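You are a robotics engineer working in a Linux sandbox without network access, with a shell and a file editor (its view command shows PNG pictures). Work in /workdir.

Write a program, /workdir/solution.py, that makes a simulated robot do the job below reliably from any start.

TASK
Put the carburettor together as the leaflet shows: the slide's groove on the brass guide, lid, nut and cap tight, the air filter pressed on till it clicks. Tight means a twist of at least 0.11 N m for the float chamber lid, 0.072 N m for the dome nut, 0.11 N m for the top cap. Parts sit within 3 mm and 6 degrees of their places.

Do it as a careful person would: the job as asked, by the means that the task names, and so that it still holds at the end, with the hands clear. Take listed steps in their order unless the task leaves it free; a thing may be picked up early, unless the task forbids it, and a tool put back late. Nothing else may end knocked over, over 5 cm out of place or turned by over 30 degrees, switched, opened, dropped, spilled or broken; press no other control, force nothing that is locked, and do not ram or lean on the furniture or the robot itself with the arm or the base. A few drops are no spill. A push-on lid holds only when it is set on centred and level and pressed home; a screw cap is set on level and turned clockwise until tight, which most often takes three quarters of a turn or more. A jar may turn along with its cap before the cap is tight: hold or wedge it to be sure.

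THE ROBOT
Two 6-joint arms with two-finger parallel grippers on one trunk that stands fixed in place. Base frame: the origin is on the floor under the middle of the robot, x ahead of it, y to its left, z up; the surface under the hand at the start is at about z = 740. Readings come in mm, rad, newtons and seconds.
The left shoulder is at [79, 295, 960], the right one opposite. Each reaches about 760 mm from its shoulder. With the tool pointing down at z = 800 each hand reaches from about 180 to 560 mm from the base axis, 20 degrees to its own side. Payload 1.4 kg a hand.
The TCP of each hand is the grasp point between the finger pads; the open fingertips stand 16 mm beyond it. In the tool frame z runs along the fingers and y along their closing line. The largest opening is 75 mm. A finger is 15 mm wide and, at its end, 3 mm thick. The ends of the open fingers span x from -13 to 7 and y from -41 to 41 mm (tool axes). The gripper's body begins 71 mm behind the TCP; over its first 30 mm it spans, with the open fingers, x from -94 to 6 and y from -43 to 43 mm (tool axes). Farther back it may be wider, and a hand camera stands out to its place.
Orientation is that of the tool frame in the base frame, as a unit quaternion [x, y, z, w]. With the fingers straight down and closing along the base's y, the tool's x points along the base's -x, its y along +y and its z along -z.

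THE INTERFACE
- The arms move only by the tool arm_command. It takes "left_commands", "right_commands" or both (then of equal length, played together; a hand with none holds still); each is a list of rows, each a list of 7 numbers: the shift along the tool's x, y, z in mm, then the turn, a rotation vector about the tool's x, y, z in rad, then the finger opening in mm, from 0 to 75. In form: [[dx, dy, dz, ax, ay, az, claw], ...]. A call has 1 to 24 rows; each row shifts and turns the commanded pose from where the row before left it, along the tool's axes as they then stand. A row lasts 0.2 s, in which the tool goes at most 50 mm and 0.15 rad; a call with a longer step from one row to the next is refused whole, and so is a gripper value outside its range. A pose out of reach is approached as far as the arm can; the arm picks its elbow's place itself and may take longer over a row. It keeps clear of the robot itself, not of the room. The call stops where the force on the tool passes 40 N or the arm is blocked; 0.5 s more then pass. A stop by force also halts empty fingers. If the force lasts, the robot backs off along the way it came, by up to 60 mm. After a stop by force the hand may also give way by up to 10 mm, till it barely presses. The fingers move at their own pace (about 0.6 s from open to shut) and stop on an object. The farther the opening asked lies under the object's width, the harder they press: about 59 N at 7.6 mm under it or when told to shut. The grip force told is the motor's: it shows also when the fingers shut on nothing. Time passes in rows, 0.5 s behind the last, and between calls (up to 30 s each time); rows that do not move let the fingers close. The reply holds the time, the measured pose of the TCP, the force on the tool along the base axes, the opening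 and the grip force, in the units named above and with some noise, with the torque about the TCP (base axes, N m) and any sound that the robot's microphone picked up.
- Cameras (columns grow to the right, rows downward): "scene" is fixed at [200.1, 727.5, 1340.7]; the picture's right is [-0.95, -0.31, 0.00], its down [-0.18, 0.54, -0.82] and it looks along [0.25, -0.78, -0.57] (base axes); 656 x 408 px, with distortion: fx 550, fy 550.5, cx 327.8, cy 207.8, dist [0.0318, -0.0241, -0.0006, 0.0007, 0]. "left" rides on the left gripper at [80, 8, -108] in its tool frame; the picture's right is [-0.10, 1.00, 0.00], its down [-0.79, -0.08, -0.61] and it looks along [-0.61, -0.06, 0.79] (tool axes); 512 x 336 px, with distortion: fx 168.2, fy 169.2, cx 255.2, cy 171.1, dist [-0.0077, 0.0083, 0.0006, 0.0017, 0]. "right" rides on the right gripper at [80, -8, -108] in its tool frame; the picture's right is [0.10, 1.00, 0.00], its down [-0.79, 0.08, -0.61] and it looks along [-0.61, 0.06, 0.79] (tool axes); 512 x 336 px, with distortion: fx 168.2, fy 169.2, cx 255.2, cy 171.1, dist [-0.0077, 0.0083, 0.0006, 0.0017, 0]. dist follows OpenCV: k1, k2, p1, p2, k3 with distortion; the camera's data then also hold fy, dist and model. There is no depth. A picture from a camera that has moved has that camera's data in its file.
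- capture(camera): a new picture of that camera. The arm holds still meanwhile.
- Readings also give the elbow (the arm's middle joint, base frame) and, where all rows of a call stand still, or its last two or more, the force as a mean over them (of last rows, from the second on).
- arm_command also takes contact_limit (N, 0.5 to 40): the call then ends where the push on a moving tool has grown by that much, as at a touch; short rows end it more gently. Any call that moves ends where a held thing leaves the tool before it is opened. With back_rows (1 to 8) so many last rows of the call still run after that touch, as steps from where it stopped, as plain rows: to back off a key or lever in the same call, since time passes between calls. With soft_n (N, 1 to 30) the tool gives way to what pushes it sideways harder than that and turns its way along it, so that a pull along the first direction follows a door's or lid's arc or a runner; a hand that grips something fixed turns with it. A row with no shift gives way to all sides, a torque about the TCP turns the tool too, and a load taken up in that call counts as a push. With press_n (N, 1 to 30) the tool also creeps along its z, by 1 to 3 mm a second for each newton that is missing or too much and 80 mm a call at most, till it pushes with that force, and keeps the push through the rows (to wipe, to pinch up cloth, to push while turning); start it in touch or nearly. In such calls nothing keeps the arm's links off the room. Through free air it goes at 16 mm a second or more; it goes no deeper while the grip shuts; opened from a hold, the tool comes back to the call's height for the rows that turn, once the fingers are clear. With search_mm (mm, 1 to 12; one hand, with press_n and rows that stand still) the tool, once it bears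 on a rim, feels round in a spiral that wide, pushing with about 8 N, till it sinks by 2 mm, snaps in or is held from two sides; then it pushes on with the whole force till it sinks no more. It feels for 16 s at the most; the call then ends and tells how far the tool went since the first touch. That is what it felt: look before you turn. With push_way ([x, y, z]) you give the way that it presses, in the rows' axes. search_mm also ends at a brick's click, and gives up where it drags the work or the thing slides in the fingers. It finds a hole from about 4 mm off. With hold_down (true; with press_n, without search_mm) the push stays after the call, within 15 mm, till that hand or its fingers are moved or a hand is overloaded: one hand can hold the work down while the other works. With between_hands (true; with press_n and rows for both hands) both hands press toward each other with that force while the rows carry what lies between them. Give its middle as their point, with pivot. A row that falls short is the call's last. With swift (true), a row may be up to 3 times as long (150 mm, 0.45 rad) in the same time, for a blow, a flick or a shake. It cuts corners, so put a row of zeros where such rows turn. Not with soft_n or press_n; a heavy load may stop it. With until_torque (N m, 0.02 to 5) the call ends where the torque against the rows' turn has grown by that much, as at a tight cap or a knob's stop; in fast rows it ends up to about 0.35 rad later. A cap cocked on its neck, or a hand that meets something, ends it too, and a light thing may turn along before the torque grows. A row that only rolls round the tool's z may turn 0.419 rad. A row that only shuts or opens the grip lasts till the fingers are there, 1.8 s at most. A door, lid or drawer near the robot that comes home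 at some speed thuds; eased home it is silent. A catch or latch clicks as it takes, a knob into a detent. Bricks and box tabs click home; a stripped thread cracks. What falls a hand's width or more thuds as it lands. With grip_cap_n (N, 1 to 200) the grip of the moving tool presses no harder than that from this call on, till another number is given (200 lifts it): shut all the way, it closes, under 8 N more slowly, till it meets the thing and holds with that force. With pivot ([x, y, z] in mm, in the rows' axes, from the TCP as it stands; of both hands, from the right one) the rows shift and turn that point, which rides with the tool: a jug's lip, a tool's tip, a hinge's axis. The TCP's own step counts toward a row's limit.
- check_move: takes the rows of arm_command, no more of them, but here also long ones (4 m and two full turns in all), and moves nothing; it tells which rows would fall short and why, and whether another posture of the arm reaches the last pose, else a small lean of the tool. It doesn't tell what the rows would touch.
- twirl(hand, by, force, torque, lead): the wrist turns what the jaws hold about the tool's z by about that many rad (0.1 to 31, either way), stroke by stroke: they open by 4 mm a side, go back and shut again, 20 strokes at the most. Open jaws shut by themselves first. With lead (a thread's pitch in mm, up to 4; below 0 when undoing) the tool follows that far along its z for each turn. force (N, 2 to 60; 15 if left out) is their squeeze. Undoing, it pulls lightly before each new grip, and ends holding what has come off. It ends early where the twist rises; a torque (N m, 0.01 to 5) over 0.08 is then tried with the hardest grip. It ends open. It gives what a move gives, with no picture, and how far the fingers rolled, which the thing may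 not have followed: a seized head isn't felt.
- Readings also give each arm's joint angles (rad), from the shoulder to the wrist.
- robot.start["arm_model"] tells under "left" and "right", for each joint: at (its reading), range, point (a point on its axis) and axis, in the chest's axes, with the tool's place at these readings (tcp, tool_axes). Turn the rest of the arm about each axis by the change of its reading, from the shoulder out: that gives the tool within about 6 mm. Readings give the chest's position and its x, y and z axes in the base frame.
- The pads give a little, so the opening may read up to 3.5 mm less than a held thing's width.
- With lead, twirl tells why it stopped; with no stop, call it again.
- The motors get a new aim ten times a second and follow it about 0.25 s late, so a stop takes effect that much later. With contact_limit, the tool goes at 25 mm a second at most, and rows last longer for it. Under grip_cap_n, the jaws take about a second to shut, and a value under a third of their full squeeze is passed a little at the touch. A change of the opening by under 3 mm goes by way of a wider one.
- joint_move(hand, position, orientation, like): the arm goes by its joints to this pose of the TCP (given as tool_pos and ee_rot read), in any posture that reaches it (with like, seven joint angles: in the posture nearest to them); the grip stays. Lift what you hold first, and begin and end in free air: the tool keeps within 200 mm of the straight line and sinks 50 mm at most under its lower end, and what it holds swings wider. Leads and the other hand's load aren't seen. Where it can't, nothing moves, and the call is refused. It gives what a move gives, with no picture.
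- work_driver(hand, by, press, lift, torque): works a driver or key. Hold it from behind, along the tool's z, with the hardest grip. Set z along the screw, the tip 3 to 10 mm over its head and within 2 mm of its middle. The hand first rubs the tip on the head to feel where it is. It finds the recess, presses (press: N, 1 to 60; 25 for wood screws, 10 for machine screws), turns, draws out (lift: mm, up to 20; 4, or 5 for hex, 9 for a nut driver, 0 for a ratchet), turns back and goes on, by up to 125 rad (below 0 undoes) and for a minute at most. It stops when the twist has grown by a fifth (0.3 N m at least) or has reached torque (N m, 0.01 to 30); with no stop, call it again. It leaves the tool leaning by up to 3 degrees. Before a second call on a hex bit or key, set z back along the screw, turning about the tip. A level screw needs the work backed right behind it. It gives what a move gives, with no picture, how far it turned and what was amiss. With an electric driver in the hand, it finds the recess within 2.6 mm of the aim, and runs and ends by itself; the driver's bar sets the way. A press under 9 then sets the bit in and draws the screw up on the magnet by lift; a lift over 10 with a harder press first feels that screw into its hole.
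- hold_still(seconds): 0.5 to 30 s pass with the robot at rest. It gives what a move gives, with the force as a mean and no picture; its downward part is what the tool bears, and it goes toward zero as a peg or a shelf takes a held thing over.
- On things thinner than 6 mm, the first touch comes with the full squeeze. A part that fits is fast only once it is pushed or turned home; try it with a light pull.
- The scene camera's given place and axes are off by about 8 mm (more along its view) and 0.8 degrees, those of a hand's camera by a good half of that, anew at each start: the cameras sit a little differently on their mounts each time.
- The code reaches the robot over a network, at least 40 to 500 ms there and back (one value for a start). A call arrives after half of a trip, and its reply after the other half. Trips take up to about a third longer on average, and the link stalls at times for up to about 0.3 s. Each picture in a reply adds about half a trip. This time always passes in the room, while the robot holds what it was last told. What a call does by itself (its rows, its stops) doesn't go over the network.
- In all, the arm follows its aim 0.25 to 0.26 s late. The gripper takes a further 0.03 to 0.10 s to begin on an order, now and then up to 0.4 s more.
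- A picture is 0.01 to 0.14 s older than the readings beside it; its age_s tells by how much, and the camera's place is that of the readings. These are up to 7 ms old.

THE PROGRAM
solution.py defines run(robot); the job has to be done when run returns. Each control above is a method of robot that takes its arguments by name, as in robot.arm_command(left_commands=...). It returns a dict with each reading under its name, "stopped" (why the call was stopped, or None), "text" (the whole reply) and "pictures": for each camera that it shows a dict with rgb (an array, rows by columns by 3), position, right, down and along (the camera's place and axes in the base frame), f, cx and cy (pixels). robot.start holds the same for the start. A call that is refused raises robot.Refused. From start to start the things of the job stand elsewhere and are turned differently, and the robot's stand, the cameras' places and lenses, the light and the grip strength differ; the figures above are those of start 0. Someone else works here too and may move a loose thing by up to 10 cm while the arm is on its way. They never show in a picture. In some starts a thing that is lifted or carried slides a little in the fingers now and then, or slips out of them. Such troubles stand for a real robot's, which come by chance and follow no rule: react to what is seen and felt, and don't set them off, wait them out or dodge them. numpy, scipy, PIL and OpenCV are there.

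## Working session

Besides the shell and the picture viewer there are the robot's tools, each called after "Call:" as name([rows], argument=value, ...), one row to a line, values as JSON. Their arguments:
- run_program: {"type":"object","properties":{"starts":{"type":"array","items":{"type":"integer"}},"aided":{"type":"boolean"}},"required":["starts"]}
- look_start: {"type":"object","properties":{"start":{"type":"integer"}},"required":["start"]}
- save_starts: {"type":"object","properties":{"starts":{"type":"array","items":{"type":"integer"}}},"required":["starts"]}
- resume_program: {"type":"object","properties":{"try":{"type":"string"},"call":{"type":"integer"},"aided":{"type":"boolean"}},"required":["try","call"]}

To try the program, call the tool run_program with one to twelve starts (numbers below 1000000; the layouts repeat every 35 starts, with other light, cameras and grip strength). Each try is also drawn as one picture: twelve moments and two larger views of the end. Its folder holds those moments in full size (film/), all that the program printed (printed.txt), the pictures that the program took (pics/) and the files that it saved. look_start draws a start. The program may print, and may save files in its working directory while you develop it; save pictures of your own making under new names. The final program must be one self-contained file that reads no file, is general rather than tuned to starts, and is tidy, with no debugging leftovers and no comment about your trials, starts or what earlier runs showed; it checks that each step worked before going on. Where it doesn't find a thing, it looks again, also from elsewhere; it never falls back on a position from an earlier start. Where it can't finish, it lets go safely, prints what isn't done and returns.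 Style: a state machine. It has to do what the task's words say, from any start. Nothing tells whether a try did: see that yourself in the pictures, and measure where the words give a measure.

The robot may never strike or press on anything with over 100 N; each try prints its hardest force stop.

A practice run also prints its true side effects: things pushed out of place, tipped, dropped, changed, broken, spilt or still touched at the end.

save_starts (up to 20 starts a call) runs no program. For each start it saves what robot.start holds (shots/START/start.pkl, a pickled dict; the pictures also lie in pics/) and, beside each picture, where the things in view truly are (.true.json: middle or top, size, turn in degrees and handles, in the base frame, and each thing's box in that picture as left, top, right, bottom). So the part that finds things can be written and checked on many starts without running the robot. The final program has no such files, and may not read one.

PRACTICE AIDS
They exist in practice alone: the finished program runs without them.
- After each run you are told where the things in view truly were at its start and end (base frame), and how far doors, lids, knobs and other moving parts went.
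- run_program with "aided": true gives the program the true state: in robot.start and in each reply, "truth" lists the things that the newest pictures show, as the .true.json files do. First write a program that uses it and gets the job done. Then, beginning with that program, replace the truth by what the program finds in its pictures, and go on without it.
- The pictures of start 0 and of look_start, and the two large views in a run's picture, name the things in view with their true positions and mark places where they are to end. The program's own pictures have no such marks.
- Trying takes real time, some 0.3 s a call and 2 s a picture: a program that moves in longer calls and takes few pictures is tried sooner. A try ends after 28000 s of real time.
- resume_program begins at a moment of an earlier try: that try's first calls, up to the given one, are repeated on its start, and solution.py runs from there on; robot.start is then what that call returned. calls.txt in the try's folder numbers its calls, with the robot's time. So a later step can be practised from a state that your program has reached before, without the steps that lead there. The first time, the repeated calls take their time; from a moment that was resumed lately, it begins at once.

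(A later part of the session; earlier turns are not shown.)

View /workdir/view/a.png

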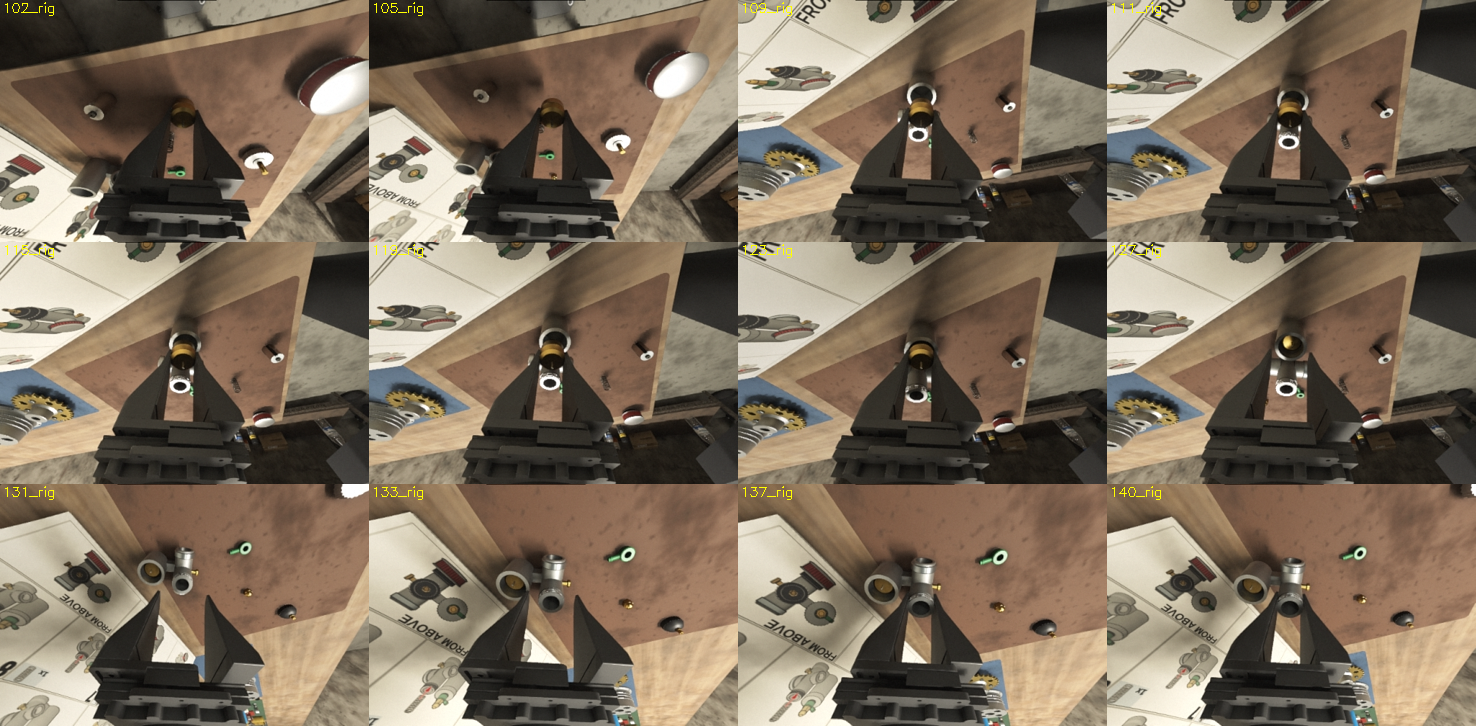

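```bash
cd /workdir; cmp solution.py dev/final_049.py && echo same; grep -nE "open\(|pickle|truth|imwrite|np\.save|np\.load|DEBUG|TODO|start [0-9]+|trial" solution.py | head -20; grep -n "^import\|^from" solution.py; sed -n 1,30p solution.py; grep -n "def set_down" -A60 solution.py | head -110
```

```text
same
8:import re
9:from dataclasses import dataclass, field
10:from enum import Enum, auto
11:from itertools import product
13:import cv2
14:import numpy as np
15:from scipy import sparse
16:from scipy.sparse.linalg import spsolve
17:from scipy.spatial import ConvexHull
18:from scipy.spatial.transform import Rotation
"""Assembles the carburettor with two soft arms that are steered by their hand cameras.

The hand cameras first map the grain of the bench, which calibrates the arms and later tells where each hand
truly is. Parts are found by their colours and outlines. Each one is lined up over its seat by sight and
lowered in. A screwed part is tight when the whole body, pressed onto the mat, turns along with it. The filter
is pressed on against the other hand till it clicks. The state machine is the class Job, at the end.
"""
import re
from dataclasses import dataclass, field
from enum import Enum, auto
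from itertools import product

import cv2
import numpy as np
from scipy import sparse
from scipy.sparse.linalg import spsolve
from scipy.spatial import ConvexHull
from scipy.spatial.transform import Rotation

TABLE = 740.0                      # height of the bench top; lengths are in mm, angles in rad
UP = np.array([0.0, 0.0, 1.0])
DEG = np.pi / 180
LEVER = 200.0                      # mm that one rad counts for where shifts and turns are mixed


class Trouble(Exception):
    """A step did not work out."""


# ---------------------------------------------------------------- geometry
2335:    def set_down(self):
2336-        bench, load = self.bench, self.bench.load
2337-        arm, planner = load.arm, Planner(bench, load.part)
2338-        wishes = [(self.errand.spot or self.origin, False)]
2339-        wishes += [(spot, True) for spot in [self.origin, *planner.free_spots()]]
2340-        station = next(filter(None, (planner.delivery(load, *wish) for wish in wishes)), None)
2341-        if not station:
2342-            raise Trouble(f"there is no spot for the {load.part.name}")
2343-        spot, view = station.pose(load.hold.p), self.go_to(arm, station.pose.raised(station.hover))
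2344-        if bench.watch(view, None):
2345-            return State.SET_DOWN
2346-        if not load.unsure:
2347-            bench.sight_load(view)
2348-        goal, doubt = station.pose.shifted(spot - station.pose(load.hold.p)), 7 * load.unsure
2349-        arm.glide(goal.raised(6 + doubt))
2350-        arm.trim(goal.raised(5 + doubt), FOR_STANDING, load.hold.p, tries=3)
2351-        arm.lower(load.pose.p[2] - TABLE + 2 + doubt / 2)
2352-        bench.places[load.part] = standing(*load.pose.p[:2], load.pose.yaw)
2353-        bench.leeway += 0.4 * (load.part is BODY)
2354-        if load.unsure:
2355-            self.doubt_nut()
2356-        self.let_go(min(bench.handle(load.part)[0] + SPARE, 75))
2357-        bench.rise(arm, 25)
2358-        bench.sight(bench.look(arm), load.part)
2359-        return State.CHOOSE
2360-
2361-    def let_go(self, opening):
2362-        arm, self.bench.load = self.bench.load.arm, None
2363-        arm.burden = 0.0
2364-        arm.relax()
2365-        arm.grip(opening)
2366-
2367-    # -- fitting from above
2368-
2369-    def carry(self):
2370-        bench, load = self.bench, self.bench.load
2371-        planner = Planner(bench, load.part)
2372-        station = planner.delivery(load)
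2373-        if not station:
2374-            self.errand.spot = next(iter(planner.free_spots()), None)
2375-            return State.SET_DOWN
2376-        view = self.go_to(load.arm, station.pose.raised(station.hover))
2377-        if self.has_slid(view):
2378-            return State.SET_DOWN
2379-        self.entries = 0
2380-        return State.CARRY if bench.sight(view, BODY) else State.AIM
2381-
2382-    def at_mouth(self):
2383-        """The pose of the tool that puts the load's foot into its mouth."""
2384-        load = self.bench.load
2385-        facing = np.eye(3) if load.part.keyed else about_z(load.pose.yaw - self.body.yaw)
2386-        offset = MOUTH_OFFSETS[self.entries - 1]
2387-        return self.body @ Pose(load.part.at_height(load.part.mouth).p + offset, facing) @ load.hold.inverse()
2388-
2389-    def over_mouth(self):
2390-        """The pose from which the shoulder alone takes the load into its mouth."""
2391-        q = self.arm.solve(self.at_mouth())
2392-        q[SHOULDER] += OVER_MOUTH / self.arm.jacobian(q)[1][2, SHOULDER]
2393-        return self.arm.pose_at(q)
2394-
2395-    @property
```

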